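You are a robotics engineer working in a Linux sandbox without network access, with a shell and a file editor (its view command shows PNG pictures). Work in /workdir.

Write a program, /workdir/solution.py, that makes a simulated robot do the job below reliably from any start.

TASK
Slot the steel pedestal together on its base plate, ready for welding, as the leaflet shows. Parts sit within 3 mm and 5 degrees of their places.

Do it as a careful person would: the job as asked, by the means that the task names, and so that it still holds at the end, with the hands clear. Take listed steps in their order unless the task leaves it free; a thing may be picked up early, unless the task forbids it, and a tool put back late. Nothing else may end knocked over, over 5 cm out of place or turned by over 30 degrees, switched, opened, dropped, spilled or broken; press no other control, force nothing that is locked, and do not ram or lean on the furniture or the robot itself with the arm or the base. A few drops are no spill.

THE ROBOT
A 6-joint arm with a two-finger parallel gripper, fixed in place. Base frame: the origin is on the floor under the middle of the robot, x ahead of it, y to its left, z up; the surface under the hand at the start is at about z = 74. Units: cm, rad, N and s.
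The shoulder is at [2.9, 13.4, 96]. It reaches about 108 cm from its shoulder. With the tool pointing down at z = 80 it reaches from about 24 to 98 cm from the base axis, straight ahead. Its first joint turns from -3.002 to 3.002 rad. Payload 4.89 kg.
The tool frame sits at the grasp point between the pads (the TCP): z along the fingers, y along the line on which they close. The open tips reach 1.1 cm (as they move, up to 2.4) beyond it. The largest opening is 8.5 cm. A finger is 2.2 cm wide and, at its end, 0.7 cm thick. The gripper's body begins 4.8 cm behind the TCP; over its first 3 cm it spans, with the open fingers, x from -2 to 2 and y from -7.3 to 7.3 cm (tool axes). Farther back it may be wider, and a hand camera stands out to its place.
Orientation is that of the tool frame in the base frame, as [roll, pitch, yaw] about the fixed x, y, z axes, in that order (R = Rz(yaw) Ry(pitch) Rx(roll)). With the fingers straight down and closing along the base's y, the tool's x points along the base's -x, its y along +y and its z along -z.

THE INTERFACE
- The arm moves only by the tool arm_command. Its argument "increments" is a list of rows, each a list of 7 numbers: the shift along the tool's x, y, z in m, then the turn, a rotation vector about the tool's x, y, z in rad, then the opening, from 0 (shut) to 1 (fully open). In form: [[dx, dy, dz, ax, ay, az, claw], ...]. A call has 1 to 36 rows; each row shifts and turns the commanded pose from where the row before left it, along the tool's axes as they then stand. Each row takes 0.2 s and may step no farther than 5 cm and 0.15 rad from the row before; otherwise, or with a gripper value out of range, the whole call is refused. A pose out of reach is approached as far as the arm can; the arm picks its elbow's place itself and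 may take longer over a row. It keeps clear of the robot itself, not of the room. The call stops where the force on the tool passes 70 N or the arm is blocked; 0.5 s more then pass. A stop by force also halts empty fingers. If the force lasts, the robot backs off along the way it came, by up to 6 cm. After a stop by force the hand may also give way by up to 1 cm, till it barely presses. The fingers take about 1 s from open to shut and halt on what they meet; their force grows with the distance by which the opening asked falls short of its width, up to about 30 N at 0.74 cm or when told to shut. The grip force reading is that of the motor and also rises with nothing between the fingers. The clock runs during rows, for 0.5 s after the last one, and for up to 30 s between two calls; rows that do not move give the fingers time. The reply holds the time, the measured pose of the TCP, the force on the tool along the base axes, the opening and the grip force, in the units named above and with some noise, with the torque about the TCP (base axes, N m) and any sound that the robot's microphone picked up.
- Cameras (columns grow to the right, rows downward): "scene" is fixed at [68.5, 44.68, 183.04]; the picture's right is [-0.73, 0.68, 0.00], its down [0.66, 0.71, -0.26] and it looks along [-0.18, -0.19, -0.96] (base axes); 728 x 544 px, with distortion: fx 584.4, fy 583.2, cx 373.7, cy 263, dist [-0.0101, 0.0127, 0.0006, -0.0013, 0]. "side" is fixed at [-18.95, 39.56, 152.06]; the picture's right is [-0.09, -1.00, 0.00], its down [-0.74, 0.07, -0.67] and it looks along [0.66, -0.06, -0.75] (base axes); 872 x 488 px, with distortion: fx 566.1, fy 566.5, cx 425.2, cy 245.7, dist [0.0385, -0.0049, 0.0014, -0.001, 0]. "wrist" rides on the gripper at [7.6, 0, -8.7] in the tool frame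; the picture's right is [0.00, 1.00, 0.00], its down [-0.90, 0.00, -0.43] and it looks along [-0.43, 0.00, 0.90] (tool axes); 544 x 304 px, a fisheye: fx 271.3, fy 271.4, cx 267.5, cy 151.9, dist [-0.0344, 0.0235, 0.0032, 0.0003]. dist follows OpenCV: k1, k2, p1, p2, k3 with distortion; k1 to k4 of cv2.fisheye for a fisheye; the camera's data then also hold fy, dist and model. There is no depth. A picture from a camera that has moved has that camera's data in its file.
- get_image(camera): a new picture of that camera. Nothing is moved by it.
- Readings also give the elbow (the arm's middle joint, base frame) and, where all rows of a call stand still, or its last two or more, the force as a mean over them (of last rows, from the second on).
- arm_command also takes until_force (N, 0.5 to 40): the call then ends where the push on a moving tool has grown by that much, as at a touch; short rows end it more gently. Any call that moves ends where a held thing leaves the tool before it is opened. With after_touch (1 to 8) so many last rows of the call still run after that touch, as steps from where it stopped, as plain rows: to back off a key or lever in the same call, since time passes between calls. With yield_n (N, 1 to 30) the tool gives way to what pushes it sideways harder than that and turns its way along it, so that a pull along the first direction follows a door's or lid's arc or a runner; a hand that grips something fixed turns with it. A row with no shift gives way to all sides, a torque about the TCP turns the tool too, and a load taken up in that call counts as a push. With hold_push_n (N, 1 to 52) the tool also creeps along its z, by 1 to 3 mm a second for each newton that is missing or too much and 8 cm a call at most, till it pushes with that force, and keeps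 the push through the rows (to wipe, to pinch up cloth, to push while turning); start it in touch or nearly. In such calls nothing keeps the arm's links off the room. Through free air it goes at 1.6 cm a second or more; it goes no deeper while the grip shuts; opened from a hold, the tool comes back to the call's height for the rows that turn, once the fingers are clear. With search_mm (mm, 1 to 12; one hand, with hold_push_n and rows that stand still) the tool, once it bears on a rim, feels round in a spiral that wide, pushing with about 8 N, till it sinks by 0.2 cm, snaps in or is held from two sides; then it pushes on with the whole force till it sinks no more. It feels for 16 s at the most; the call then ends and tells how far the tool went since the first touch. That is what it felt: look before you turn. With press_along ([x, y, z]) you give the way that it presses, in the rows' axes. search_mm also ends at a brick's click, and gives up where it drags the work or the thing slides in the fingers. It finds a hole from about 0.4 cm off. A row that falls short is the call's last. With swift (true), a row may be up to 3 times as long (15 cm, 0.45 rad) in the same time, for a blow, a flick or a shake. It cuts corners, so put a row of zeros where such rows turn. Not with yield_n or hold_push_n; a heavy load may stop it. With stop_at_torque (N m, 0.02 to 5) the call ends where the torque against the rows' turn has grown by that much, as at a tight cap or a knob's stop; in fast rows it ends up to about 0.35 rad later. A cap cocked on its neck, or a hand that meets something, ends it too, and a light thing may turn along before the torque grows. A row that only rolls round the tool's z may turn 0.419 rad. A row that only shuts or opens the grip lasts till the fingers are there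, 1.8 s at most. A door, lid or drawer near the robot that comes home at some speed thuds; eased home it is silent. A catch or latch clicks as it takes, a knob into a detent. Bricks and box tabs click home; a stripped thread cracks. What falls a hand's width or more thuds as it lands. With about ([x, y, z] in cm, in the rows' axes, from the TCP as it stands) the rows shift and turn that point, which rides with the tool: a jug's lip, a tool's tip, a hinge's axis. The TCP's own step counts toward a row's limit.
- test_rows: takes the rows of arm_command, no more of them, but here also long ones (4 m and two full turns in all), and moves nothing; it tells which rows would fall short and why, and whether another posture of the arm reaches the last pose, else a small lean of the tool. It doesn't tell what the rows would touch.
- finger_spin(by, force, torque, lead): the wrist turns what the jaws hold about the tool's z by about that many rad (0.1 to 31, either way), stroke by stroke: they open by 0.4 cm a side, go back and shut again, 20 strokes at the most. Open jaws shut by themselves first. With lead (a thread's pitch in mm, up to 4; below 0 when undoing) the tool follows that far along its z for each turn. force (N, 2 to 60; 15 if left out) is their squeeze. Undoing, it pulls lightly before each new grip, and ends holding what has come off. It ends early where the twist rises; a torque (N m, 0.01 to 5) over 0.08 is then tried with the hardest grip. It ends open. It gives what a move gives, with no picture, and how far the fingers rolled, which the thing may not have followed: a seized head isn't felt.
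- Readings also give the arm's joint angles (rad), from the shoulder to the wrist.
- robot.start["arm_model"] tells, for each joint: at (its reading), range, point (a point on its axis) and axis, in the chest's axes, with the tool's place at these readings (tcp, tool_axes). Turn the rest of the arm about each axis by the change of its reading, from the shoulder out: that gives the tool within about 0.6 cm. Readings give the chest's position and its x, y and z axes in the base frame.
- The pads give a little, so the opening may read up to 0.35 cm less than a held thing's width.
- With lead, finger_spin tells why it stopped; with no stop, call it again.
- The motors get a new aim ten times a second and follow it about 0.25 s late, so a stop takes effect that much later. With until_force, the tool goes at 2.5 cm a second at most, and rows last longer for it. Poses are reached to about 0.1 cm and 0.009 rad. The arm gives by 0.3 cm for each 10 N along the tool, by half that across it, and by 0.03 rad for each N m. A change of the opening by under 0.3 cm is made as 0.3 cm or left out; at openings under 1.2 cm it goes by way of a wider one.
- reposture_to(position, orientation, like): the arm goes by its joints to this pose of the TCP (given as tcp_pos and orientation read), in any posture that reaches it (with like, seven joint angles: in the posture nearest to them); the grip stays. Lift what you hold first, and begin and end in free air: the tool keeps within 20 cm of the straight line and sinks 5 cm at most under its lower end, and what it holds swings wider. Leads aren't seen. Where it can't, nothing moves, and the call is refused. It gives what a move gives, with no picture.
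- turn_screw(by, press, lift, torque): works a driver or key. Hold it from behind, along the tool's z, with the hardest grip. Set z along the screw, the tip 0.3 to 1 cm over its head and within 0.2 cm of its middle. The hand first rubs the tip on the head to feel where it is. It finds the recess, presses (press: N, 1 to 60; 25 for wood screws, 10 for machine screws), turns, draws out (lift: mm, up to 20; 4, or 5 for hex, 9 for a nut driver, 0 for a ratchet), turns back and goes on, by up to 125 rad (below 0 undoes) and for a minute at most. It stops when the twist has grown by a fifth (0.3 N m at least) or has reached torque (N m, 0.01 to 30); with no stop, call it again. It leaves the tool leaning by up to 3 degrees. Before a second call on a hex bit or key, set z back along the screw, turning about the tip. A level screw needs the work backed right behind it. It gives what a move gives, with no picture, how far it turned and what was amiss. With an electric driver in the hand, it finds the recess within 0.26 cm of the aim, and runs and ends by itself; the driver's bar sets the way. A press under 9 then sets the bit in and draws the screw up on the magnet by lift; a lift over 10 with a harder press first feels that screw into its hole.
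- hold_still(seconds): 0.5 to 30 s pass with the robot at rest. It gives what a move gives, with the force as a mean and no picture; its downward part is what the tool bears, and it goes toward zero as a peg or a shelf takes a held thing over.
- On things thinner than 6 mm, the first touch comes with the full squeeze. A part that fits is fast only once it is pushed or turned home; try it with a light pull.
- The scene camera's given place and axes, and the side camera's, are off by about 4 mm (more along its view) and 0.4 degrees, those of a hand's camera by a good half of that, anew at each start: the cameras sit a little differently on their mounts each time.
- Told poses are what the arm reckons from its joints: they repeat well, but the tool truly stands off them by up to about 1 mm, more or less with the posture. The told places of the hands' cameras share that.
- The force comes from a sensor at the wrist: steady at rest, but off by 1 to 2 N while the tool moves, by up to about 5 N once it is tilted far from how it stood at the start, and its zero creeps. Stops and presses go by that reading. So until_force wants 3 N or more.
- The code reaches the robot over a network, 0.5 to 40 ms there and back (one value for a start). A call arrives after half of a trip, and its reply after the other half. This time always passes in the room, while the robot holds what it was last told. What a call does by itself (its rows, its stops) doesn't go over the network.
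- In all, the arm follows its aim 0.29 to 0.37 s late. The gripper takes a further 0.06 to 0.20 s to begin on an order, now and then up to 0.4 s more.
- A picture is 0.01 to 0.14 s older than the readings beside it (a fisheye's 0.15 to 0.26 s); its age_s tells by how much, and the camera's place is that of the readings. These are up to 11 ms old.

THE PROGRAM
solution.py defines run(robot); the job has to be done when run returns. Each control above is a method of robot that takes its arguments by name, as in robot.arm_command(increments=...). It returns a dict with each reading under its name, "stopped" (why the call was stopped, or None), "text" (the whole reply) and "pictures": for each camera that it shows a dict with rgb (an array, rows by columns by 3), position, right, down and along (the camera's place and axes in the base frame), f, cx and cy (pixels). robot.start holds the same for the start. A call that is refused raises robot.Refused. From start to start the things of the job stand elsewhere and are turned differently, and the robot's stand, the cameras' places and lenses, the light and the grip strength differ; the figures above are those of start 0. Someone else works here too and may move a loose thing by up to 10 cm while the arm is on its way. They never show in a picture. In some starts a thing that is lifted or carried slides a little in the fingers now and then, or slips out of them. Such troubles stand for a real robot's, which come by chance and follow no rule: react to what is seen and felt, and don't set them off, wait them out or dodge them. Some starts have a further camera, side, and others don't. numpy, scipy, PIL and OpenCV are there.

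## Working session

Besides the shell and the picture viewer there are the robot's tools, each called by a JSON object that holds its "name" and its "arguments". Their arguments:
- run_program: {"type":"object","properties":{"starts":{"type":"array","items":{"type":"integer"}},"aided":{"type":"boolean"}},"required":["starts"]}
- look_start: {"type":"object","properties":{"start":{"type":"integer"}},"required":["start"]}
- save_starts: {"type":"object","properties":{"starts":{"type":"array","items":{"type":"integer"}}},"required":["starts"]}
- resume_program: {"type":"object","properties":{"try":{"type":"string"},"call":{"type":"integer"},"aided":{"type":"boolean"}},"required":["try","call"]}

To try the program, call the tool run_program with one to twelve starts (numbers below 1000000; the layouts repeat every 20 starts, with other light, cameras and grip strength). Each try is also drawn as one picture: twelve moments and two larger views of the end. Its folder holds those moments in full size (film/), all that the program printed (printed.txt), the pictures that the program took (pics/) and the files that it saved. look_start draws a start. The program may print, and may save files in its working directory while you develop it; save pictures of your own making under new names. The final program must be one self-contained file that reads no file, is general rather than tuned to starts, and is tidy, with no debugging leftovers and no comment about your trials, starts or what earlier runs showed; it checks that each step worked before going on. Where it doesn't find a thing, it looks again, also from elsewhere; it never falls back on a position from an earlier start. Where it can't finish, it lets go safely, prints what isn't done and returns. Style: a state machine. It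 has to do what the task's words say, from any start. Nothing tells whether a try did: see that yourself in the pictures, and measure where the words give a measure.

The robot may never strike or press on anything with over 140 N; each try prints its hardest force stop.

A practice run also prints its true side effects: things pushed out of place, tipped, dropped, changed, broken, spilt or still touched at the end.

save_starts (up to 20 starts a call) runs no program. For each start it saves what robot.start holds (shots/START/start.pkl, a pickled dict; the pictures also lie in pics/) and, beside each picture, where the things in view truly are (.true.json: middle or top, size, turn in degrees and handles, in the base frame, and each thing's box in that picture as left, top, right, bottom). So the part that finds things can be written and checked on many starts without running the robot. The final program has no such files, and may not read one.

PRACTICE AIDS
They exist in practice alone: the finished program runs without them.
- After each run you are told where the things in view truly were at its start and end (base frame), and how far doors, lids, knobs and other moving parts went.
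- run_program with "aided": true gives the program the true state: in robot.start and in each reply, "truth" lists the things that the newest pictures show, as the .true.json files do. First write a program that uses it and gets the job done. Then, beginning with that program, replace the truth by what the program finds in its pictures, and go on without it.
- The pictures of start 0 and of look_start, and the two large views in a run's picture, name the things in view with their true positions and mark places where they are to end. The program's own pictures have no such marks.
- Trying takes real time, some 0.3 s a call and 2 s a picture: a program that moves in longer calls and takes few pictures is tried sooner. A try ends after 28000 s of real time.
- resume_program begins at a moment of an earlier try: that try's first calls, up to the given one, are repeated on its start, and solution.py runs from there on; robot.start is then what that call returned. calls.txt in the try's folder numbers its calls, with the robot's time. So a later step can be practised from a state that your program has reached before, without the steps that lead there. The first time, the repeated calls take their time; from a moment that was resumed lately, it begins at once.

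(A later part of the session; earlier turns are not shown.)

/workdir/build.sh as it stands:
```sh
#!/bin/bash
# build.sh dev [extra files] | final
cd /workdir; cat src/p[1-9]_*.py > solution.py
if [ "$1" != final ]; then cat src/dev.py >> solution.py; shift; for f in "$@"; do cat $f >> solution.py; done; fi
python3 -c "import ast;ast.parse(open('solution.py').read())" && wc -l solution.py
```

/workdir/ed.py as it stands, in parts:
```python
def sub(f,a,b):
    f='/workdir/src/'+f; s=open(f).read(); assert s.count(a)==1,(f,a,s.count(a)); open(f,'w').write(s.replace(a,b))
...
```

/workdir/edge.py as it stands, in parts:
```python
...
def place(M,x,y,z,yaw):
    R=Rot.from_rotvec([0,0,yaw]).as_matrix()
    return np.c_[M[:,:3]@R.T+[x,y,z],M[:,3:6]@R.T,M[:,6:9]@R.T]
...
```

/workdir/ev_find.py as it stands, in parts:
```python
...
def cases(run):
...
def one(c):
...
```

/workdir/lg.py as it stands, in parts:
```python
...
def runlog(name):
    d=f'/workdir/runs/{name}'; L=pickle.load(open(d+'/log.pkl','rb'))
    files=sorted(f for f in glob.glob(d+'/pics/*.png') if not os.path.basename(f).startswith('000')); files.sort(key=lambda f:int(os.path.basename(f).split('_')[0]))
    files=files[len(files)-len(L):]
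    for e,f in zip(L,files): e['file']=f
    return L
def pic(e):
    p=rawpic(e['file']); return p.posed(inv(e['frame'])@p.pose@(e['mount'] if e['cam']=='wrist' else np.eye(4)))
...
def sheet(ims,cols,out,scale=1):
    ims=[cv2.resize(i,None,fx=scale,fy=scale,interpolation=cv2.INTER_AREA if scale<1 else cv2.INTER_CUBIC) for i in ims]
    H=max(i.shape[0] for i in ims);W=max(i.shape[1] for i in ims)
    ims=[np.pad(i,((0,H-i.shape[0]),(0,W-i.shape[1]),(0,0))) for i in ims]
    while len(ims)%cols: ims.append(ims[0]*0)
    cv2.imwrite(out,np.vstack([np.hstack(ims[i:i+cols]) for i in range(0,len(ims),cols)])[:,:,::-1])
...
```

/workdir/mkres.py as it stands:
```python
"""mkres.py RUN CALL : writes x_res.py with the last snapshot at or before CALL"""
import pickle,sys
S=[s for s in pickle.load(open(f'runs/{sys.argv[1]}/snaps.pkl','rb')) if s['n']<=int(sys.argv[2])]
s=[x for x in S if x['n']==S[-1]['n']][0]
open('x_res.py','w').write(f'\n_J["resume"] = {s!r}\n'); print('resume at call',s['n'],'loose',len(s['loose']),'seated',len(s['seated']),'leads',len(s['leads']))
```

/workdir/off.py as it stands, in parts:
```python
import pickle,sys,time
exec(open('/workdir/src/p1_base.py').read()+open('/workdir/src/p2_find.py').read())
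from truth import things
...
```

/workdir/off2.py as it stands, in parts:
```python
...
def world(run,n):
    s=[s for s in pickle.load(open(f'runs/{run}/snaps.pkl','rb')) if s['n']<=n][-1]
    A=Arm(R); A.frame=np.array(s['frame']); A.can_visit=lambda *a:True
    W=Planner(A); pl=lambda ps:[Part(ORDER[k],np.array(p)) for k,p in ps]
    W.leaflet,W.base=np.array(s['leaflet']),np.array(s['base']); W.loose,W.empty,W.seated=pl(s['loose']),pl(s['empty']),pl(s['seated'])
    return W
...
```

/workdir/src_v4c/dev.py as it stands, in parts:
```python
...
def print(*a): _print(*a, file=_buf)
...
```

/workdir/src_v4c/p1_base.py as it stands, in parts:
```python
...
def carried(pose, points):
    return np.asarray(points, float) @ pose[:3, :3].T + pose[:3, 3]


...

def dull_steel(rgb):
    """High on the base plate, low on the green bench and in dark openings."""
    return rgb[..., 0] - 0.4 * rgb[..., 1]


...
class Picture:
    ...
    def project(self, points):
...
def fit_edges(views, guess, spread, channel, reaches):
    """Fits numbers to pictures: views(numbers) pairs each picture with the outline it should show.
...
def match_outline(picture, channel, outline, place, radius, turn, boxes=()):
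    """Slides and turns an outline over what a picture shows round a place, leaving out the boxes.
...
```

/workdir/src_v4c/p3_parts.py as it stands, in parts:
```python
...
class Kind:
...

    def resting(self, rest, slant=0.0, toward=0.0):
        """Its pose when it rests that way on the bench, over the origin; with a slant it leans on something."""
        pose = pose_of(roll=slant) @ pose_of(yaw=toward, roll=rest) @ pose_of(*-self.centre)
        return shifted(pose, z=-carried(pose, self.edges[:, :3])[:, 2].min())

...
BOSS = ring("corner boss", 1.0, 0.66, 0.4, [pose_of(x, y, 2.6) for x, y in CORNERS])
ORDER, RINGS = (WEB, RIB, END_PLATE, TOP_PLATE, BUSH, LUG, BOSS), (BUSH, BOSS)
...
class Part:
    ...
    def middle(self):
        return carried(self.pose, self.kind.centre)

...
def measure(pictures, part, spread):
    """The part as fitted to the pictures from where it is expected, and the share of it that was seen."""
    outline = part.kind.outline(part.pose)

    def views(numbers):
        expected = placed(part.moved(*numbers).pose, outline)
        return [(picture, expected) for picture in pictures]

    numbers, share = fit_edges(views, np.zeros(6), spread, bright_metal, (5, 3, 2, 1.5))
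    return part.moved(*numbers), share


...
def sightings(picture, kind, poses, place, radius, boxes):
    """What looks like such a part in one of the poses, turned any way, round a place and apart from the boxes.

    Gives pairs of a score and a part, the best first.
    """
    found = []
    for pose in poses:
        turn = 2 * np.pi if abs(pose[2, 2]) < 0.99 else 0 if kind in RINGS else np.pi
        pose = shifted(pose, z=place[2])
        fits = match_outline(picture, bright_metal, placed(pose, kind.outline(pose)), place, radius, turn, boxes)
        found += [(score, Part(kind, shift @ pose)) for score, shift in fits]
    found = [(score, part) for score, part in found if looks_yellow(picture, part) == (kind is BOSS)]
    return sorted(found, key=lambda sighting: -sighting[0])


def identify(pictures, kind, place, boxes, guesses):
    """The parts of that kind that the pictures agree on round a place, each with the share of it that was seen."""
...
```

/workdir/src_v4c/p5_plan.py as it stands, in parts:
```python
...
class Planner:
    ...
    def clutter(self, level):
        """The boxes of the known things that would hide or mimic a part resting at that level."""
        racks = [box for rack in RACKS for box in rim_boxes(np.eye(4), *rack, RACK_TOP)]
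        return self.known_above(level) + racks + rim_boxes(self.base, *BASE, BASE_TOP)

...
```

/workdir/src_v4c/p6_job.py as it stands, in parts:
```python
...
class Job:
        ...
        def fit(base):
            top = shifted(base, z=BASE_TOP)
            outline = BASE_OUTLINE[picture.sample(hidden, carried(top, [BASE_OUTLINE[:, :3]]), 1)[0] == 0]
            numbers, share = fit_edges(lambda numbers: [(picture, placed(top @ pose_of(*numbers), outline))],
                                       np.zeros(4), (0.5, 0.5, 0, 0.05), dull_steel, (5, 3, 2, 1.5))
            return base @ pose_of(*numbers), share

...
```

```bash
cd /workdir; cat src/p2_find.py src/p4_arm.py; cat q19.py ev_find.py off2.py
```

```text
# ---------------------------------------------------------------- the bench

BENCH_HEIGHT, BENCH = 74.0, (0.0, 12.0, 120.0, 70.0)
BASE_TOP, RACK_TOP = 1.0, 1.4
BASE = (0.0, 0.0, 24.0, 14.0)
RACKS = ((-28.0, -3.0, 21.0, 25.0), (29.5, -3.0, 24.0, 25.0))
CORNERS = ((-10.3, 5.2), (10.3, 5.2), (-10.3, -5.2), (10.3, -5.2))
BASE_RIM = polygon(rectangle(*BASE), 1.0)
BASE_OUTLINE = np.vstack([BASE_RIM] + [circle(x, y, 0.72, hole=True) for x, y in CORNERS]
                         + [slot(x, y, 2.03, 0.44) for x in (-3, 3) for y in (-2, 2)]
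                         + [slot(x, 0, 0.44, 2.03) for x in (-7.77, 7.77)])
LEAFLET_WIDTH, LEAFLET_HEIGHT, LEAFLET_LEAN, LEAFLET_FOOT = 42.0, 30.5, np.radians(30), 17.0


def block(x, y, length, width, top):
    """A box (pose, half sizes) that reaches from under the bench's top up to that height."""
    return pose_of(x, y, top - 5), np.array([length / 2, width / 2, 5])


def rim_boxes(frame, x, y, length, width, top):
    """Thin boxes along the four sides of a slab."""
    half, middle = np.array([length, width, top]) / 2, frame @ pose_of(x, y, top / 2)
    return [(middle @ pose_of(*side * axis * half), half * (1 - axis) + 0.15)
            for axis in np.eye(3)[:2] for side in (-1, 1)]


BENCH_BOX, BASE_BOX = block(0, 0, 400, 400, 0), block(*BASE, BASE_TOP)
WALL_BOXES = [(pose_of(-112), np.array([50, 200, 200])),
              (pose_of(-62, -32), np.array([11, 12, 60]))]    # the wall and the extinguisher on it
RACK_BOXES = ([block(*rack, RACK_TOP) for rack in RACKS] + [block(x, -11, 1.2, 5.0, 2.4) for x in (24, 35)]
              + [block(x, -14, 1.2, 1.2, 1.9) for x in (-37, -19, 19, 40)])


def on_bench(point, margin):
    return (abs(point[:2] - np.array(BENCH[:2])) < np.array(BENCH[2:]) / 2 - margin).all()


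def leaflet_boxes(leaflet):
    sheet = leaflet @ pose_of(roll=-LEAFLET_LEAN) @ pose_of(z=LEAFLET_HEIGHT / 2)
    return [(sheet, np.array([LEAFLET_WIDTH, 0.6, LEAFLET_HEIGHT]) / 2),
            (leaflet @ pose_of(0, LEAFLET_FOOT / 2), np.array([LEAFLET_WIDTH, LEAFLET_FOOT, 1.0]) / 2),
            (leaflet @ pose_of(0, 12.5, 7), np.array([LEAFLET_WIDTH, 9, 14]) / 2)]


def find_fixture(pictures):
    """The pose of the base plate and its two racks as gaps in the bench's green, and a score."""
    cell = 0.5
    xs, ys = np.arange(-70, 160, cell), np.arange(-140, 140, cell)
    ground = grid(xs, ys, BASE_TOP)
    green = np.max([picture.sample(bench(picture.rgb), ground, 0) for picture in pictures], 0)
    span = np.arange(-48, 48.1, cell)
    points = grid(span, span, 0)
    best = (-1, None)
    for yaw in np.radians(np.arange(0, 360, 1.5)):
        local = carried(pose_of(yaw=-yaw), points)
        outside = np.min([np.maximum(abs(local[..., 0] - x) - length / 2, abs(local[..., 1] - y) - width / 2)
                          for x, y, length, width in (BASE, *RACKS)], 0)
        margin, face = (outside > 0) & (outside < 2.5), (outside < 0) & (outside > -4)
        scores = cv2.filter2D(green, -1, margin / margin.sum() - face / face.sum(), borderType=cv2.BORDER_CONSTANT)
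        row, column = np.unravel_index(scores.argmax(), scores.shape)
        if scores[row, column] > best[0]:
            best = (scores[row, column], pose_of(xs[column], ys[row], 0, yaw))
    return best[1], best[0]


def leaflet_border(inset):
    """Points round the leaflet's sheet, that far inside its edge, from the middle of its foot."""
    half = LEAFLET_WIDTH / 2 - inset
    flat = ([(x, y) for x in np.linspace(-19, 19, 12) for y in (inset, LEAFLET_HEIGHT - inset)]
            + [(x, y) for x in (-half, half) for y in np.linspace(2, LEAFLET_HEIGHT - 2, 10)])
    return np.array([(x, y * np.sin(LEAFLET_LEAN), y * np.cos(LEAFLET_LEAN)) for x, y in flat])


def find_leaflet(pictures):
    """The pose of the standing leaflet, from its light outline in the pictures, and a score."""
    images = [cv2.GaussianBlur(paper(picture.rgb) - 0.5 * bench(picture.rgb), (0, 0), 1.5) for picture in pictures]

    def search(xs, ys, yaws, inset):
        feet = grid(xs, ys, 0).reshape(-1, 1, 3)
        best = (-np.inf,)
        for yaw in yaws:
            inner, outer = (feet + carried(pose_of(yaw=yaw), leaflet_border(s * inset)) for s in (1, -1))
            scores = sum(np.nan_to_num(picture.sample(image, inner) - picture.sample(image, outer)).mean(1)
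                         for picture, image in zip(pictures, images))
            best = max(best, (scores.max() / len(pictures), *feet[scores.argmax(), 0, :2], yaw))
        return best

    score, x, y, yaw = search(np.arange(-50, 51, 2.0), np.arange(0, 41, 2.0), np.radians(np.arange(-60, 61, 4)), 2.0)
    near = np.arange(-3, 3.1, 0.4)
    score, x, y, yaw = search(x + near, y + near, yaw + np.radians(np.arange(-5, 5.1, 1)), 0.8)
    return pose_of(x, y, 0, yaw), score


# ---------------------------------------------------------------- the arm

WRIST_CAMERA, WRIST_VIEW = np.array([7.6, 0, -8.7]), np.array([-0.43, 0, 0.9])
FIRST_AXIS, SHOULDER_OFFSET, WRIST_LINK, HAND_LENGTH = np.array([6.0, 0, 96]), 13.4, 10.0, 24.2


class Trouble(Exception):
    """A step did not go as planned."""


def row_between(a, b):
    return [*(inv(a) @ b)[:3, 3] / 100, *turn_between(a, b)]


class Arm:
    """The robot's arm and cameras, spoken to in the work frame."""

    def __init__(self, robot):
        self.robot = robot
        self.reading = robot.start
        self.frame = pose_of(z=BENCH_HEIGHT)
        self.mount = np.eye(4)
        self.bias = np.zeros(3)
        self.eyes = []
        self.aim = self.pose
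        self.opening = min(self.width, FULL_OPENING)
        self.fixed_cameras = [name for name in robot.start["pictures"] if name != "wrist"]

    @property
    def told(self):
        return pose_of(*self.reading["tcp_pos"], *self.reading["orientation"][::-1])

    @property
    def pose(self):
        return inv(self.frame) @ shifted(self.told, *self.bias)

    @property
    def width(self):
        return self.reading["width"]

    @property
    def force(self):
        return self.reading["contact_force"] @ self.frame[:3, :3]

    def rebase(self, change):
        self.frame = self.frame @ change
        self.aim = inv(change) @ self.aim

    # ---- what it can reach

    def posture(self, poses):
        """How far out from the shoulder and how far over it the forearm ends, and the last joint's angle."""
        poses = self.frame @ poses
        x, y, z = (poses[..., :3, i] for i in range(3))
        wrist = poses[..., :3, 3] - HAND_LENGTH * z - FIRST_AXIS
        bearing = (np.arctan2(wrist[..., 1], wrist[..., 0])
                   - np.arcsin(np.minimum(1, SHOULDER_OFFSET / norm(wrist[..., :2], axis=-1))))
        outward = np.stack([np.cos(bearing), np.sin(bearing), 0 * bearing], -1)
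        link = np.cross(np.cross([0, 0, 1], outward), z)
        end = wrist + WRIST_LINK * link / (norm(link, axis=-1, keepdims=True) + 1e-9)
        return (end * outward).sum(-1), end[..., 2], np.arctan2(-(link * y).sum(-1), (link * x).sum(-1))

    def twist(self, poses):
        return self.posture(poses)[2]

    def reaches(self, poses):
        out, up, twist = self.posture(poses)
        return (out > 10) & (np.hypot(out, up) < 78.5) & (abs(twist) < 2.85)

    def turning(self, start, goal, shares):
        """Poses that far from start to goal, turned the way round that the last joint allows."""
        roll = self.twist(goal) - self.twist(start)
        swing = turn_between(start, goal @ pose_of(yaw=-roll))
        poses = start + np.multiply.outer(shares, goal - start)
        turns = Rotation.from_rotvec(np.outer(shares, swing)) * Rotation.from_rotvec(np.outer(shares, [0, 0, roll]))
        poses[:, :3, :3] = start[:3, :3] @ turns.as_matrix()
        return poses

    def can_visit(self, *goals):
        """Asks the robot whether it could go through these poses."""
        poses = [self.aim]
        for goal in goals:
            poses += list(self.turning(poses[-1], goal, np.arange(1, 6) / 5))
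        rows = [[*map(float, row_between(a, b)), 0.0] for a, b in zip(poses, poses[1:])]
        try:
            return not self.robot.test_rows(increments=rows).get("would fall short")
        except self.robot.Refused:
            return False

    # ---- seeing

    def picture(self, data):
        picture = Picture(data)
        return picture.posed(inv(self.frame) @ picture.pose)

    def look(self, camera="wrist"):
        data = self.robot.get_image(camera=camera)["pictures"][camera]
        picture = self.picture(data)
        if camera != "wrist":
            return picture
        self.eyes.append((self.told, np.array(data["position"])))
        return picture.posed(picture.pose @ self.mount)

    def find_bias(self):
        """How far the TCP's readings lie, sideways, from where the wrist camera's places put it."""
        terms = np.vstack([np.c_[told[:2, :3], np.eye(2)] for told, _ in self.eyes] + [[0, 0, 1, 0, 0]])
        gaps = np.concatenate([eye[:2] - told[:2, 3] for told, eye in self.eyes] + [WRIST_CAMERA[2:]])
        self.bias[:2] = np.linalg.lstsq(terms, gaps, rcond=None)[0][3:]

    # ---- moving

    def send(self, goals, step, still=0, **options):
        """Runs rows through these poses; gives why they were stopped, or None."""
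        rows, claw = [], float(np.clip(self.opening / FULL_OPENING, 0, 1))
        for goal in goals:
            for pose in poses_between(self.aim, goal, step):
                rows.append([*map(float, row_between(self.aim, pose)), claw])
                self.aim = pose
        rows += [[0.0] * 6 + [claw]] * still
        for first in range(0, len(rows), 36):
            try:
                self.reading = self.robot.arm_command(increments=rows[first:first + 36], **options)
            except self.robot.Refused as refusal:
                self.aim = self.pose
                raise Trouble(refusal)
            if self.reading["stopped"]:
                self.aim = self.pose
                return self.reading["stopped"]
        return None

    def move(self, *goals, step=4.0, still=0):
        """Goes through free air by way of these poses."""
        stopped = self.send(goals, step, still)
        pose = self.pose
        gap, turn = self.aim[:3, 3] - pose[:3, 3], turn_between(pose, self.aim)
        if stopped or norm(gap) > 2.0 or norm(turn) > 0.2:
            self.aim = pose
            raise Trouble(stopped or "the arm fell short of its aim")
        self.aim = shifted(pose, *np.clip(gap, -0.07, 0.07))
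        self.aim[:3, :3] = pose[:3, :3] @ Rotation.from_rotvec(np.clip(turn, -0.005, 0.005)).as_matrix()

    def feel(self, goal, force, step=0.25):
        """Goes slowly toward a pose; tells whether a touch stopped it."""
        stopped = self.send([goal], step, until_force=force)
        if stopped and "left the tool" in stopped:
            raise Trouble(stopped)
        return bool(stopped)

    def settle(self, goal, height=0.15):
        """Corrects what the last move left between the hand and this pose."""
        for _ in range(3):
            turned = norm(turn_between(self.pose, goal)) > 0.006
            if not turned and (abs(self.pose - goal)[:3, 3] < (0.045, 0.045, height)).all():
                break
            self.aim = self.pose if turned else shifted(self.aim, *(self.pose - self.aim)[:3, 3])
            self.move(goal, still=1)

    def grip(self, opening):
        self.opening = opening
        self.send([], 1.0, still=3)
exec(open('ev_find.py').read().split("if __name__")[0])
ims=[]
for run,n0 in [(a.split(':')[0],int(a.split(':')[1])) for a in sys.argv[1:]]:
    c=[c for c in cases(run) if c[1]==n0][0]; _,_,ns,name,place,_=c; kind=[k for k in ORDER if k.name==name][0]
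    E=[e for e in runlog(run) if e['n'] in ns]; P=[pic(e) for e in E]; W=world(run,n0); place=np.array(place,float)
    fits=sorted(identify(P,kind,place,W.clutter(place[2]),[]),key=lambda f:W.oddness(f[0])-f[1])
    T=[(carried(inv(E[0]['frame']),t['centre']),t) for t in E[1]['truth'] if name in t['name']]; q,t=min(T,key=lambda c:norm(c[0]-place))
    print(run,n0,name,place,'true',q,t['yaw']+45,t['tilt'])
    seen=set()
    for p,s in fits:
        key=tuple(p.middle.round(1))
        if key not in seen: print('   ',round(s,2),W.oddness(p),p.middle.round(2),ypr(p.pose).round(),round(p.bottom,2))
        seen.add(key)
        if len(seen)>3: break
    if not fits: print([[ (round(float(s),2),p.middle.round(1).tolist()) for s,p in sightings(x,kind,[kind.resting(0)],place,4.5,W.clutter(place[2]))[:2]] for x in P], measure(P,Part(kind,pose_of(*q)@pose_of(*-kind.centre)),ANY_WAY)[1])
    for p in P:
        f=fits[0][0] if fits else None
        im=dots(p,carried(f.pose,kind.outline(f.pose)[:,:3]) if f else [q],s=3,r=1); c=(p.project(q)*3).astype(int); im=np.pad(im,((150,150),(150,150),(0,0))); ims.append(im[c[1]:c[1]+300,c[0]:c[0]+300])
sheet(ims,6,'v/a.png')
# replays every recorded Job.find offline against the truth
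exec(open('off2.py').read())
import re,time,warnings; warnings.simplefilter('ignore')
from multiprocessing import Pool
def cases(run):
    try: L=runlog(run); S=pickle.load(open(f'runs/{run}/snaps.pkl','rb'))
    except Exception: return []
    out=[]; n0=None
    for l in open(f'runs/{run}/full.txt'):
        if l.startswith('== examine'): n0=int(re.search(r'call (\d+)',l)[1]); ns=[]
        elif n0 is not None and ' pic wrist' in l: ns.append(int(re.search(r'\[(\d+)\]',l)[1]))
        elif l.startswith('     find ('):
            m=re.search(r"\('(\w+ \w+)', (\[.*?\]), (None)?",l); out.append((run,n0,tuple(ns),m[1],eval(m[2]),not m[3])); n0=None
    return out
def one(c):
    run,n0,ns,name,place,was=c; L=runlog(run); E=[e for e in L if e['n'] in ns]; kind=[k for k in ORDER if k.name==name][0]
    if len(E)<2: return None
    J=Job.__new__(Job); J.world=world(run,n0); J.view=lambda *a:[pic(e) for e in E]
    part=J.find(kind,np.array(place,float))
    T={tuple(t['centre']):t for e in E for t in e['truth'] or [] if name in t['name']}
    T=[(carried(inv(E[0]['frame']),t['centre']),t) for t in T.values()]
    known=[p for p in J.world.loose+J.world.seated if p.kind is kind]
    T=[(q,t) for q,t in T if all(norm(q-p.middle)>1 for p in known)]
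    ref=part.middle if part else np.array(place); q,t=min(T,key=lambda c:norm(c[0]-ref),default=(np.full(3,99.),dict(tilt=0)))
    if not part: return ('miss' if norm((q-place)[:2])<4 else 'none',run,n0,name,q.round(1),t['tilt'],was)
    tilt=np.degrees(np.arccos(np.clip(part.pose[2,2],-1,1))); bad=norm(q-part.middle)>0.4 or abs(tilt-t['tilt'])>12
    return ('BAD' if bad else 'ok',run,n0,name,(q-part.middle).round(2),t['tilt'],round(tilt),was)
if __name__=='__main__':
    runs=[os.path.basename(r) for a in sys.argv[1:] for r in sorted(glob.glob(f'runs/{a}*'))]
    C=[c for r in runs for c in cases(r) if c[5] or 'all' in sys.argv]
    import collections; N=collections.Counter()
    for r in Pool(2).imap(one,C):
        if r:
            N[r[0]]+=1
            if r[0] in('BAD','miss'): print(*r)
    print(N)
exec(open('lg.py').read())
class R:
    start=dict(tcp_pos=[50,20,100],orientation=[3.14,0,3.14],width=8.5,pictures={})
def world(run,n):
    s=[s for s in pickle.load(open(f'runs/{run}/snaps.pkl','rb')) if s['n']<=n][-1]
    A=Arm(R); A.frame=np.array(s['frame']); A.can_visit=lambda *a:True
    W=Planner(A); pl=lambda ps:[Part(ORDER[k],np.array(p)) for k,p in ps]
    W.leaflet,W.base=np.array(s['leaflet']),np.array(s['base']); W.loose,W.empty,W.seated=pl(s['loose']),pl(s['empty']),pl(s['seated'])
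    return W
def show(plan,part): return plan and (plan.means,'lean',np.degrees(np.arccos(-(part.pose@plan.grip.hand)[2,2])).round(),plan.grip.width,plan.goal.middle,ypr(plan.goal.pose))
```

```bash
cd /workdir; cat lg.py; cat > q25.py <<'E'
exec(open('ev_find.py').read().split("if __name__")[0])
ims=[]
def yellow(rgb): return np.maximum(rgb[...,0]-rgb[...,2]+30,0)
for run,n0 in [(a.split(':')[0],int(a.split(':')[1])) for a in sys.argv[1:]]:
    c=[c for c in cases(run) if c[1]==n0][0]; _,_,ns,name,place,_=c; kind=[k for k in ORDER if k.name==name][0]
    E=[e for e in runlog(run) if e['n'] in ns]; P=[pic(e) for e in E]; place=np.array(place,float)
    T=[(carried(inv(E[0]['frame']),t['centre']),t) for t in E[1]['truth'] if name in t['name']]; q,t=min(T,key=lambda c:norm(c[0]-place))
    print(run,n0,q,t)
    for ch in (None,bright_metal,yellow):
      for p in P:
        im=p.rgb if ch is None else np.repeat((ch(p.rgb)*(2 if ch is yellow else 1))[...,None],3,2)
        im=cv2.resize(np.clip(im,0,255).astype(np.uint8),None,fx=4,fy=4,interpolation=cv2.INTER_CUBIC); c=(p.project(q)*4).astype(int); im=np.pad(im,((130,130),(130,130),(0,0))); ims.append(im[c[1]:c[1]+260,c[0]:c[0]+260])
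sheet(ims,6,'v/a.png')
E
python3 q25.py 031_start84:448 031_start84:454
```

```text
import pickle,json,glob,sys,os
exec(''.join(open(f).read() for f in sorted(glob.glob(os.environ.get('SRC','/workdir/src')+'/p[1-9]_*.py'))))
np.set_printoptions(precision=3,suppress=True,linewidth=170)
def rawpic(path):
    d=json.load(open(path[:-4]+'.json')); d['rgb']=cv2.imread(path)[:,:,::-1]; return Picture(d)
def runlog(name):
    d=f'/workdir/runs/{name}'; L=pickle.load(open(d+'/log.pkl','rb'))
    files=sorted(f for f in glob.glob(d+'/pics/*.png') if not os.path.basename(f).startswith('000')); files.sort(key=lambda f:int(os.path.basename(f).split('_')[0]))
    files=files[len(files)-len(L):]
    for e,f in zip(L,files): e['file']=f
    return L
def pic(e):
    p=rawpic(e['file']); return p.posed(inv(e['frame'])@p.pose@(e['mount'] if e['cam']=='wrist' else np.eye(4)))
def dots(p,P,col=(255,0,0),im=None,r=1,s=1,g=.75):
    if im is None: im=cv2.resize((255*(p.rgb/255)**g).astype('u1'),None,fx=s,fy=s,interpolation=cv2.INTER_CUBIC)
    for q in p.project(P):
        cv2.circle(im,tuple(int((x+.5)*s) for x in np.clip(q,-1e4,1e4)),r,col,-1)
    return im
def sheet(ims,cols,out,scale=1):
    ims=[cv2.resize(i,None,fx=scale,fy=scale,interpolation=cv2.INTER_AREA if scale<1 else cv2.INTER_CUBIC) for i in ims]
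    H=max(i.shape[0] for i in ims);W=max(i.shape[1] for i in ims)
    ims=[np.pad(i,((0,H-i.shape[0]),(0,W-i.shape[1]),(0,0))) for i in ims]
    while len(ims)%cols: ims.append(ims[0]*0)
    cv2.imwrite(out,np.vstack([np.hstack(ims[i:i+cols]) for i in range(0,len(ims),cols)])[:,:,::-1])
def label(im,t): cv2.putText(im,str(t),(3,14),0,.5,(255,255,0),1); return im
def ypr(P): return np.degrees(Rotation.from_matrix(P[:3,:3]).as_euler('xyz'))[::-1]
031_start84 448 [ 9.941 -5.106  1.728] {'name': 'corner boss', 'centre': [49.5, 39.7, 75.8], 'size': [2.0, 2.0, 2.5], 'yaw': 75.0, 'tilt': 32, 'foot_top_z': [74.1, 77.6]}
031_start84 454 [ 9.941 -5.106  1.728] {'name': 'corner boss', 'centre': [49.5, 39.7, 75.8], 'size': [2.0, 2.0, 2.5], 'yaw': 75.0, 'tilt': 32, 'foot_top_z': [74.1, 77.6]}
```

View /workdir/v/a.png

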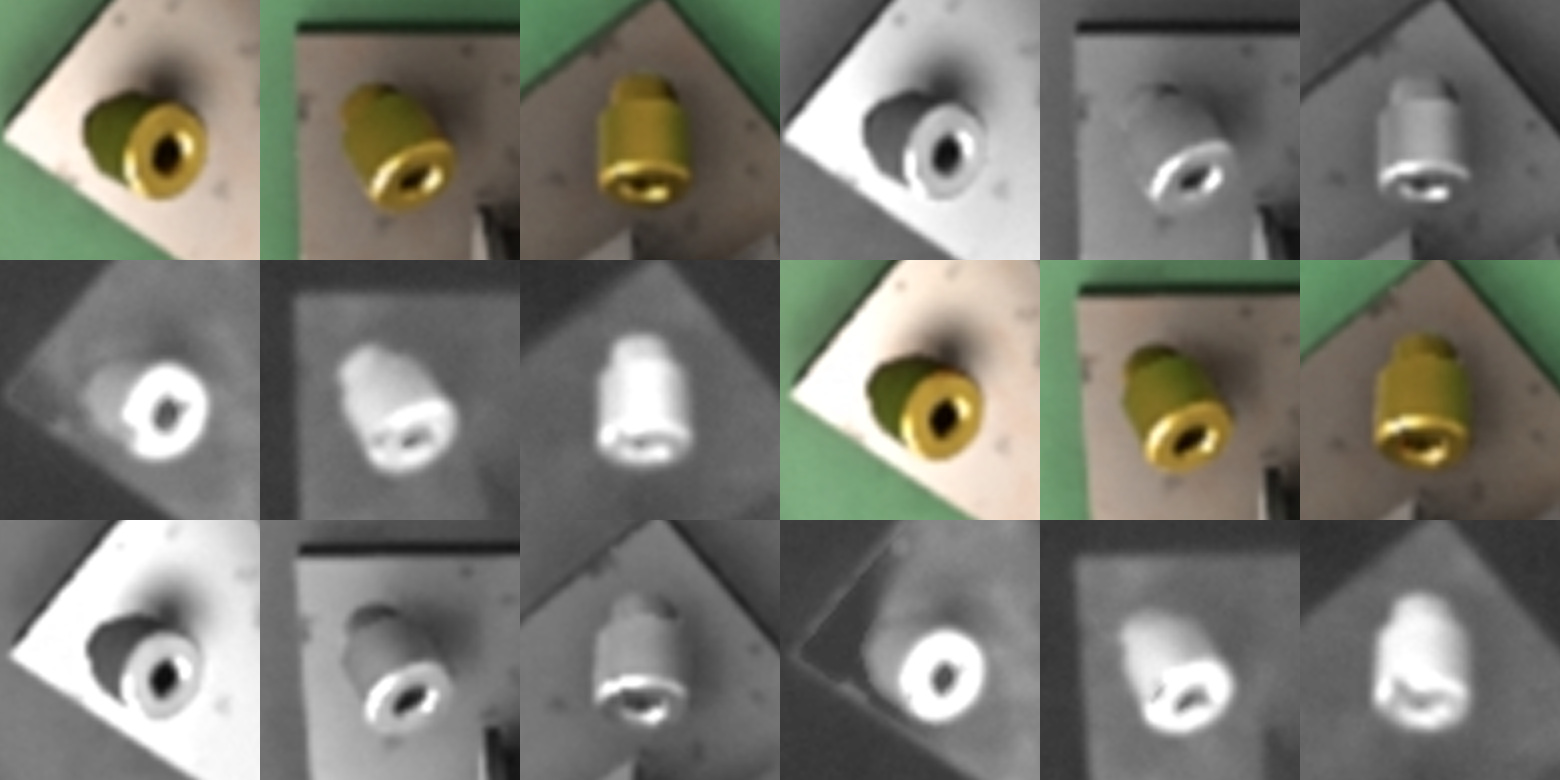

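```bash
cd /workdir; cat > e1.py <<'E'
from ed import *
sub('p1_base.py','''def dull_steel(rgb):''','''def brass(rgb):
    """High on the yellow bosses, low on anything grey, however it glares."""
    return np.maximum(rgb[..., 0] - rgb[..., 2] + 30, 0)


def dull_steel(rgb):''')
sub('p3_parts.py','''    def resting(self, rest, slant=0.0, toward=0.0):''','''    @property
    def channels(self):
        return (bright_metal, brass) if self is BOSS else (bright_metal,)

    def resting(self, rest, slant=0.0, toward=0.0):''')
sub('p3_parts.py','''    numbers, share = fit_edges(views, np.zeros(6), spread, bright_metal, (5, 3, 2, 1.5))
    return''','''    fits = [fit_edges(views, np.zeros(6), spread, channel, (5, 3, 2, 1.5)) for channel in part.kind.channels]
    numbers, share = fits[0] if fits[0][1] > 0.65 else max(fits, key=lambda fit: fit[1])
    return''')
sub('p3_parts.py','''    for pose in poses:
        turn = 2''','''    for pose, channel in product(poses, kind.channels):
        turn = 2''')
sub('p3_parts.py','''match_outline(picture, bright_metal, placed''','''match_outline(picture, channel, placed''')
E
python3 e1.py; python3 q19.py 031_start84:448 031_start84:454
```

```text
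031_start84 448 corner boss [10.8 -5.4  0.7] true [ 9.941 -5.106  1.728] 120.0 32
    0.67 0.18 [10.04 -4.94  1.64] [-138.    7.   29.] 0.23
    0.63 0.18 [10.06 -4.92  1.61] [-127.    3.   31.] 0.2
031_start84 454 corner boss [ 8.7 -5.4  1. ] true [ 9.941 -5.106  1.728] 120.0 32
    0.67 0.18 [10.08 -4.98  1.81] [-136.    7.   34.] 0.41
```

View /workdir/v/a.png

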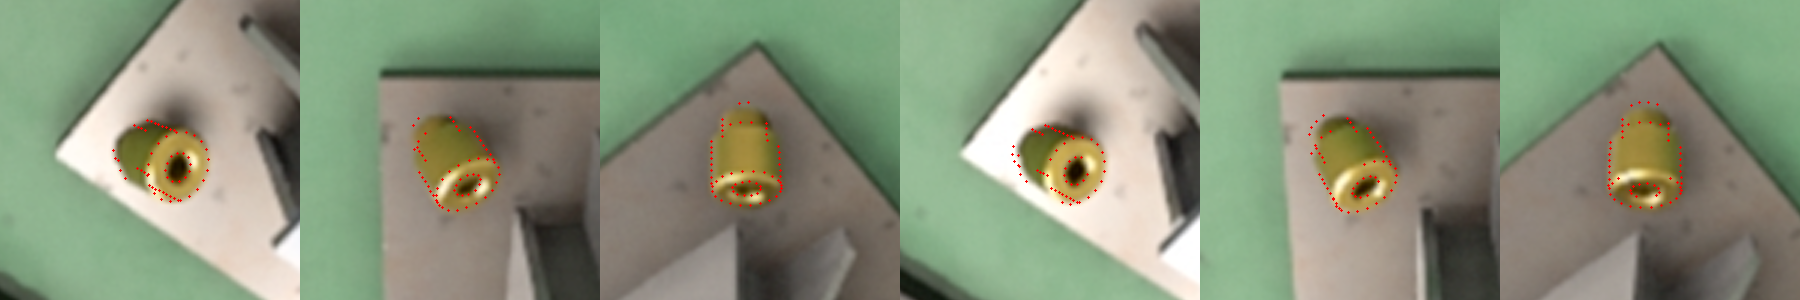

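```bash
cd /workdir; ls runs | cut -c1-3 | sort -u | tr '\n' ' '; time timeout 570 python3 ev_find.py 024 026 029 031 2>&1 | tail -20
```

```text
002 003 004 005 006 007 008 009 010 011 012 013 014 015 016 017 018 019 020 021 022 023 024 025 026 027 028 029 030 031 
real	9m30.023s
user	0m1.552s
sys	0m0.163s
```

```bash
cd /workdir; python3 mkres.py 031_start84 448; cat x_pat.py; ./build.sh dev x_pat.py x_res.py
```

```text
resume at call 448 loose 3 seated 12 leads 62
_J["patience"]=60
1738 solution.py
```

{"name": "resume_program", "arguments": {"try": "031_start84", "call": 448, "aided": true}}

```text
start 84: the program ran to its end; ended at 951 s after 106 calls; force stops 0; side effects: none; picture: runs/032_start84/film.png
truly, at the start (base frame, cm): long web middle [31.1, 75.0, 77.7], turned -45.0 degrees; long web middle [27.6, 71.4, 77.7], turned -45.0 degrees; cross rib middle [68.2, 37.8, 76.9], turned -45.0 degrees; cross rib middle [64.7, 34.3, 76.9], turned -45.0 degrees; cross rib middle [61.2, 30.8, 76.9], turned -45.0 degrees; end plate middle [19.1, 70.0, 77.4], turned -45.0 degrees; end plate middle [26.2, 62.9, 77.4], turned -45.0 degrees; slotted top plate middle [59.0, 21.6, 76.6], turned -45.0 degrees; wide bush middle [56.1, 11.5, 75.2], turned 18.0 degrees; wide bush middle [41.7, 30.4, 75.2], turned -35.0 degrees; lifting lug middle [15.2, 64.7, 76.8], turned -45.0 degrees; lifting lug middle [20.8, 59.0, 76.8], turned -45.0 degrees; corner boss middle [70.2, 6.8, 75.2], turned 51.0 degrees; corner boss middle [88.1, 39.3, 75.2], turned -145.0 degrees; corner boss middle [45.9, 26.5, 75.2], turned -1.0 degrees; corner boss middle [43.7, 37.4, 75.2], turned 92.0 degrees
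truly, at the end (base frame, cm): long web middle [44.6, 48.8, 77.3], turned -45.0 degrees; long web middle [47.4, 51.6, 77.3], turned -45.0 degrees; cross rib middle [42.1, 54.1, 77.5], turned 45.0 degrees; cross rib middle [46.0, 50.2, 77.5], turned 45.0 degrees; cross rib middle [49.9, 46.3, 77.5], turned 45.0 degrees; end plate middle [51.5, 44.7, 77.0], turned -135.0 degrees; end plate middle [40.5, 55.7, 77.0], turned -135.0 degrees; slotted top plate middle [46.0, 50.2, 80.2], turned -45.0 degrees; wide bush middle [47.9, 48.2, 80.8], turned 58.0 degrees; wide bush middle [44.1, 52.1, 80.8], turned -19.0 degrees; lifting lug middle [51.0, 45.3, 81.9], turned -135.0 degrees; lifting lug middle [41.1, 55.1, 81.9], turned -135.0 degrees; corner boss middle [42.4, 61.2, 75.3], turned 111.0 degrees; corner boss middle [56.9, 46.6, 75.3], turned -136.0 degrees; corner boss middle [35.0, 53.8, 75.3], turned 30.0 degrees; corner boss middle [49.6, 39.3, 75.3], turned 70.0 degrees
END real 186 s; calls 554 pics 23 left []
```

```bash
cd /workdir; python3 sm.py 032 | cut -c1-190 | head -60; pgrep -af ev_find
```

```text
##### 032_start84 b1 b1 b1 b1 | scans 0 exam 1 base [] maxF 2.3 left []
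```

```bash
cd /workdir; sed -i "s/C=\[c for r in runs for c in cases(r) if c\[5\] or 'all' in sys.argv\]/C=[c for r in runs for c in cases(r) if (c[5] or 'all' in sys.argv) and os.environ.get('ONLY','') in c[3]]; print(len(C),flush=True)/; s/print(\*r)/print(*r,flush=True)/" ev_find.py; export OMP_NUM_THREADS=1 OPENBLAS_NUM_THREADS=1; time ONLY=boss timeout 560 python3 ev_find.py 029 031 all 2>&1 | tail -20
```

```text
126
miss 031_start84 59 corner boss [37.5 21.9  1.1] 0 True
miss 031_start84 414 corner boss [ 8.7 -5.5  2.1] 0 False
miss 031_start84 500 corner boss [ 9.9 -5.1  1.7] 32 False
miss 031_start84 510 corner boss [ 9.9 -5.1  1.7] 32 False
miss 031_start84 528 corner boss [ 9.9 -5.1  1.7] 32 False
miss 031_start84 586 corner boss [ 9.9 -5.1  1.7] 32 False
miss 031_start84 594 corner boss [ 9.9 -5.1  1.7] 32 False
miss 031_start84 606 corner boss [ 9.9 -5.1  1.7] 32 False
Counter({'ok': 105, 'none': 13, 'miss': 8})
real	6m10.514s
user	11m46.640s
sys	0m13.249s
```

```bash
cd /workdir; export OMP_NUM_THREADS=1; python3 q19.py 031_start84:59 031_start84:414 031_start84:500 031_start84:510 031_start84:528 031_start84:586; SRC=/workdir/src_v4c python3 - <<'E'
exec(open('ev_find.py').read().split("if __name__")[0])
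c=[c for c in cases('031_start84') if c[1]==59][0]; print(c, one(c))
E
grep -n "call 59" -A12 runs/031_start84/full.txt | cut -c1-200 | head -30
```

```text
031_start84 59 corner boss [36.9 21.8  0.7] true [37.545 21.877  1.128] -100.0 0
[[(0.86, [37.0, 21.7, 2.0]), (0.7, [36.9, 21.7, 2.0])], [(0.86, [37.5, 21.4, 2.0]), (0.73, [37.5, 21.4, 2.0])], [(0.85, [38.4, 21.4, 2.0]), (0.83, [38.4, 21.4, 2.0])]] 0.9375
031_start84 414 corner boss [ 7.8 -6.   3.5] true [ 8.667 -5.529  2.128] 135.0 0
[[(0.57, [7.6, -6.2, 4.8]), (0.43, [7.4, -6.6, 4.8])], [(0.87, [8.6, -6.6, 4.8]), (0.84, [8.6, -6.6, 4.8])], [(0.86, [9.6, -6.2, 4.8]), (0.83, [9.6, -6.2, 4.8])]] 0.9895833333333334
031_start84 500 corner boss [ 8.4 -5.4  3.5] true [ 9.941 -5.106  1.728] 120.0 32
[[(0.68, [8.2, -5.6, 4.8]), (0.47, [8.2, -5.4, 4.8])], [(0.59, [9.5, -6.2, 4.8]), (0.51, [9.5, -6.0, 4.8])], [(0.44, [10.8, -5.7, 4.8]), (0.42, [10.6, -5.6, 4.8])]] 0.5625
031_start84 510 corner boss [ 7.8 -6.   6.2] true [ 9.941 -5.106  1.728] 120.0 32
[[(0.48, [7.2, -6.4, 7.4]), (0.43, [7.4, -6.2, 7.4])], [(0.48, [9.2, -7.4, 7.4]), (0.4, [9.2, -7.2, 7.4])], [(0.4, [11.2, -6.4, 7.4]), (0.31, [11.1, -6.3, 7.4])]] 0.5833333333333334
031_start84 528 corner boss [12.2 -5.8  5.4] true [ 9.941 -5.106  1.728] 120.0 32
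[[(0.64, [8.4, -6.1, 6.6]), (0.42, [8.6, -6.0, 6.6])], [(0.4, [10.2, -7.0, 6.6]), (0.35, [10.1, -6.8, 6.6])], [(0.31, [11.9, -6.2, 6.6]), (0.29, [13.0, -6.1, 6.6])]] 0.5729166666666666
031_start84 586 corner boss [ 9.6 -5.   3.5] true [ 9.941 -5.106  1.728] 120.0 32
[[(0.69, [8.4, -5.4, 4.8]), (0.51, [8.4, -5.3, 4.8])], [(0.55, [9.6, -6.0, 4.8]), (0.52, [9.6, -6.0, 4.8])], [(0.51, [10.8, -5.6, 4.8]), (0.44, [10.8, -5.4, 4.8])]] 0.5520833333333334
('031_start84', 59, (61, 63, 65), 'corner boss', [36.9, 21.8, 0.7], True) ('miss', '031_start84', 59, 'corner boss', array([37.5, 21.9,  1.1]), 0, True)
58:== examine  call 59 t=109.9 w=8.47 lead 0.62 [36.9, 21.8, 0.7]
59-   [61] pic wrist tcp [32.71, 18.47, 12.57] 
60-   [63] pic wrist tcp [36.88, 16.47, 12.56] 
61-   [65] pic wrist tcp [43.0, 16.89, 10.91] 
62-     find ('corner boss', [36.9, 21.8, 0.7], 'corner boss [37.55, 22.06, 1.25] ypr [0.8, -0.0, -0.0]', 'TRUE-exp [-0.0, -0.18, -0.12] at [37.55, 21.88, 1.13] yaw -145.0 tilt 0')
63-== scan  call 65 t=118.1 w=8.47 lead 0.55 [2.0, 5.0, 0.7]
64-   [67] pic wrist tcp [1.97, 0.0, 18.12] 
65-     sightings ('corner boss', [])
66-== scan  call 67 t=125.3 w=8.47 lead 0.55 [46.0, 21.0, 0.7]
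67-   [69] pic wrist tcp [45.95, 11.93, 16.39] 
68-     sightings ('corner boss', [])
69-== scan  call 69 t=130.0 w=8.47 lead 0.55 [2.0, -13.0, 0.7]
70-   [71] pic wrist tcp [1.93, -17.89, 18.14] 
--
558:== scan  call 592 t=1065.1 w=8.47 lead 0.26 [0.0, 0.0, 6.2]
559-   [594] pic wrist tcp [3.48, -3.41, 23.63] 
560-     sightings ('corner boss', [(0.58, [9.0, -5.0], 0.0), (0.41, [10.0, -5.0], 3.1), (0.36, [9.0, -5.0], 1.6), (0.29, [10.0, -6.0], 0.0), (0.22, [10.0, -5.0], 3.1)])
561:== examine  call 594 t=1069.8 w=8.47 lead 0.58 [9.4, -5.4, 6.2]
562-   [596] pic wrist tcp [7.63, -6.86, 18.98] 
563-   [598] pic wrist tcp [9.41, -7.71, 18.95] 
564-   [600] pic wrist tcp [11.24, -6.89, 19.0] 
565-     find ('corner boss', [9.4, -5.4, 6.2], None, 'TRUE-exp [0.49, 0.29, -3.22] at [9.94, -5.11, 1.73] yaw 75.0 tilt 32')
566-== scan  call 600 t=1079.2 w=8.47 lead 0.25 [2.0, 5.0, 0.7]
567-   [602] pic wrist tcp [-1.52, 8.34, 18.03] 
568-     sightings ('corner boss', [])
569-== scan  call 602 t=1087.6 w=8.47 lead 0.25 [24.0, -13.0, 0.7]
570-   [604] pic wrist tcp [27.49, -16.35, 18.05] 
571-     sightings ('corner boss', [(0.32, [11.0, -5.0], 1.6), (0.27, [11.0, -6.0], 3.1), (0.23, [11.0, -6.0], 0.0), (0.2, [13.0, -6.0], 0.0)])
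572-== scan  call 604 t=1094.1 w=8.47 lead 0.25 [24.5, 2.0, 5.4]
573-   [606] pic wrist tcp [27.96, -1.36, 22.66] 
```

View /workdir/v/a.png

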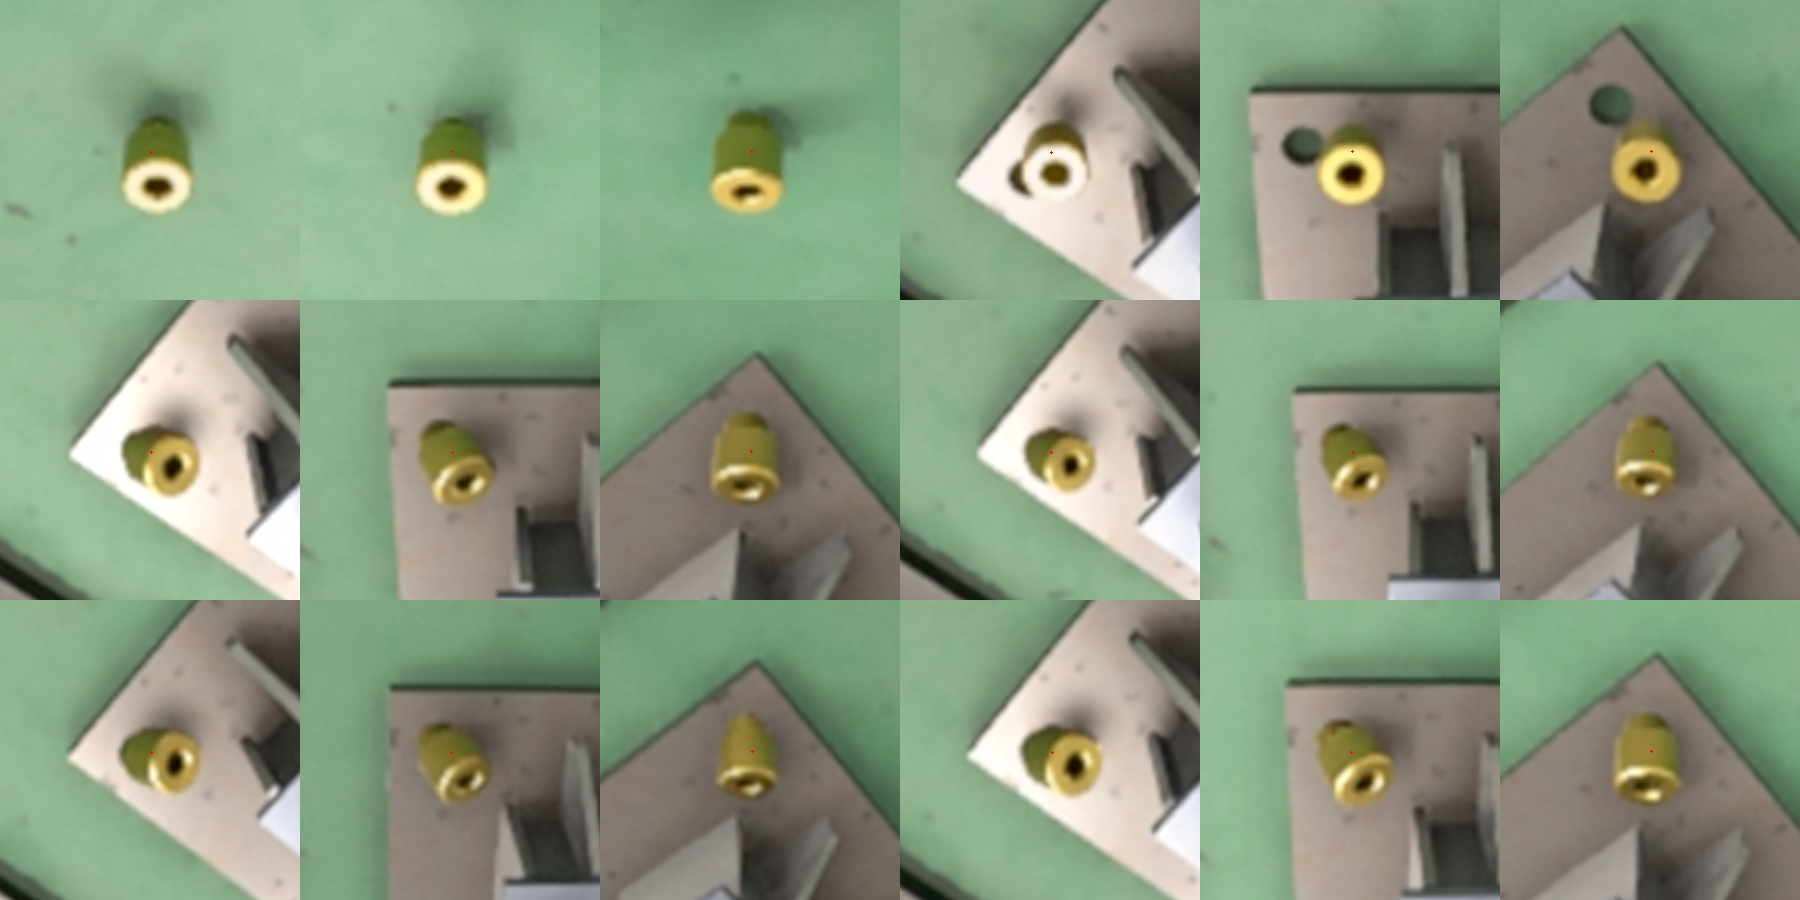

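```bash
cd /workdir; export OMP_NUM_THREADS=1; cat > q26.py <<'E'
exec(open('ev_find.py').read().split("if __name__")[0])
run,n0=sys.argv[1].split(':'); n0=int(n0)
c=[c for c in cases(run) if c[1]==n0][0]; _,_,ns,name,place,_=c; kind=[k for k in ORDER if k.name==name][0]
E=[e for e in runlog(run) if e['n'] in ns]; P=[pic(e) for e in E]; W=world(run,n0); place=np.array(place,float)
m=measure
def measure(pictures,part,spread):
    r=m(pictures,part,spread); print(part.middle.round(2),ypr(part.pose).round(),'->',r[0].middle.round(2),ypr(r[0].pose).round(),round(r[1],2),round(r[0].bottom,2)); return r
identify(P,kind,place,W.clutter(place[2]),[])
E
python3 q26.py 031_start84:59 | head -20
```

```text
[37.5  21.35  1.95] [0. 0. 0.] -> [37.51 21.25  2.12] [ 8. -1. -1.] 0.39 0.86
[37.05 21.65  1.95] [0. 0. 0.] -> [37.07 21.74  1.82] [-3.  1. -2.] 0.44 0.54
[38.4  21.35  1.95] [0. 0. 0.] -> [38.24 21.4   1.82] [ 6.  2. -1.] 0.38 0.55
[38.4  21.35  1.95] [0. 0. 0.] -> [38.24 21.4   1.82] [ 6.  2. -1.] 0.38 0.55
[37.35 22.1   1.67] [45.  0. 90.] -> [37.   22.31  1.28] [48.  1. 92.] 0.29 0.27
[37.5  22.4   1.67] [ 0.  0. 90.] -> [37.65 22.6   1.7 ] [-7. -5. 98.] 0.32 0.57
[37.5  21.35  1.67] [169.   0.  90.] -> [37.45 21.8   1.39] [168.   4.  82.] 0.29 0.39
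[37.65 22.25  1.67] [-45.  -0.  90.] -> [37.74 22.25  1.46] [-44.   4.  90.] 0.35 0.49
[38.4  21.35  1.95] [  0.   0. 180.] -> [38.34 21.42  1.83] [  -0.    3. -175.] 0.24 0.49
[37.5  21.05  1.95] [  0.   0. 180.] -> [37.49 20.89  2.14] [  -0.   -0. -180.] 0.24 0.89
[36.75 21.5   1.95] [  0.   0. 180.] -> [36.67 21.34  2.03] [  1.  -3. 177.] 0.21 0.71
[37.5  22.1   1.95] [  0.   0. 180.] -> [37.55 22.09  2.09] [ -0.   1. 180.] 0.49 0.82
[37.65 21.95  2.08] [55.  0. 40.] -> [37.48 22.11  2.13] [54. -2. 41.] 0.29 0.76
[37.5  22.4   2.08] [ 0.  0. 40.] -> [37.6  22.8   1.49] [ 1. -3. 31.] 0.39 0.08
[37.8  22.4   2.08] [-44.  -0.  40.] -> [37.88 22.43  1.62] [-54.   5.  33.] 0.31 0.22
[37.65 22.4   2.08] [-11.   0.  40.] -> [37.58 22.56  1.52] [-1. -1. 30.] 0.36 0.11
[37.5  22.55  1.86] [11.  0. 63.] -> [37.53 22.71  1.73] [ 9. -3. 58.] 0.32 0.51
[37.5  22.1   2.28] [175.   0. 138.] -> [37.53 22.22  2.4 ] [167.   3. 134.] 0.3 0.84
[37.5  22.1   2.28] [-175.    0.  138.] -> [37.58 22.5   2.01] [-178.    4.  133.] 0.34 0.45
[37.5  22.85  1.86] [11.  0. 63.] -> [37.44 22.86  2.21] [ 7.  0. 69.] 0.32 1.14
```

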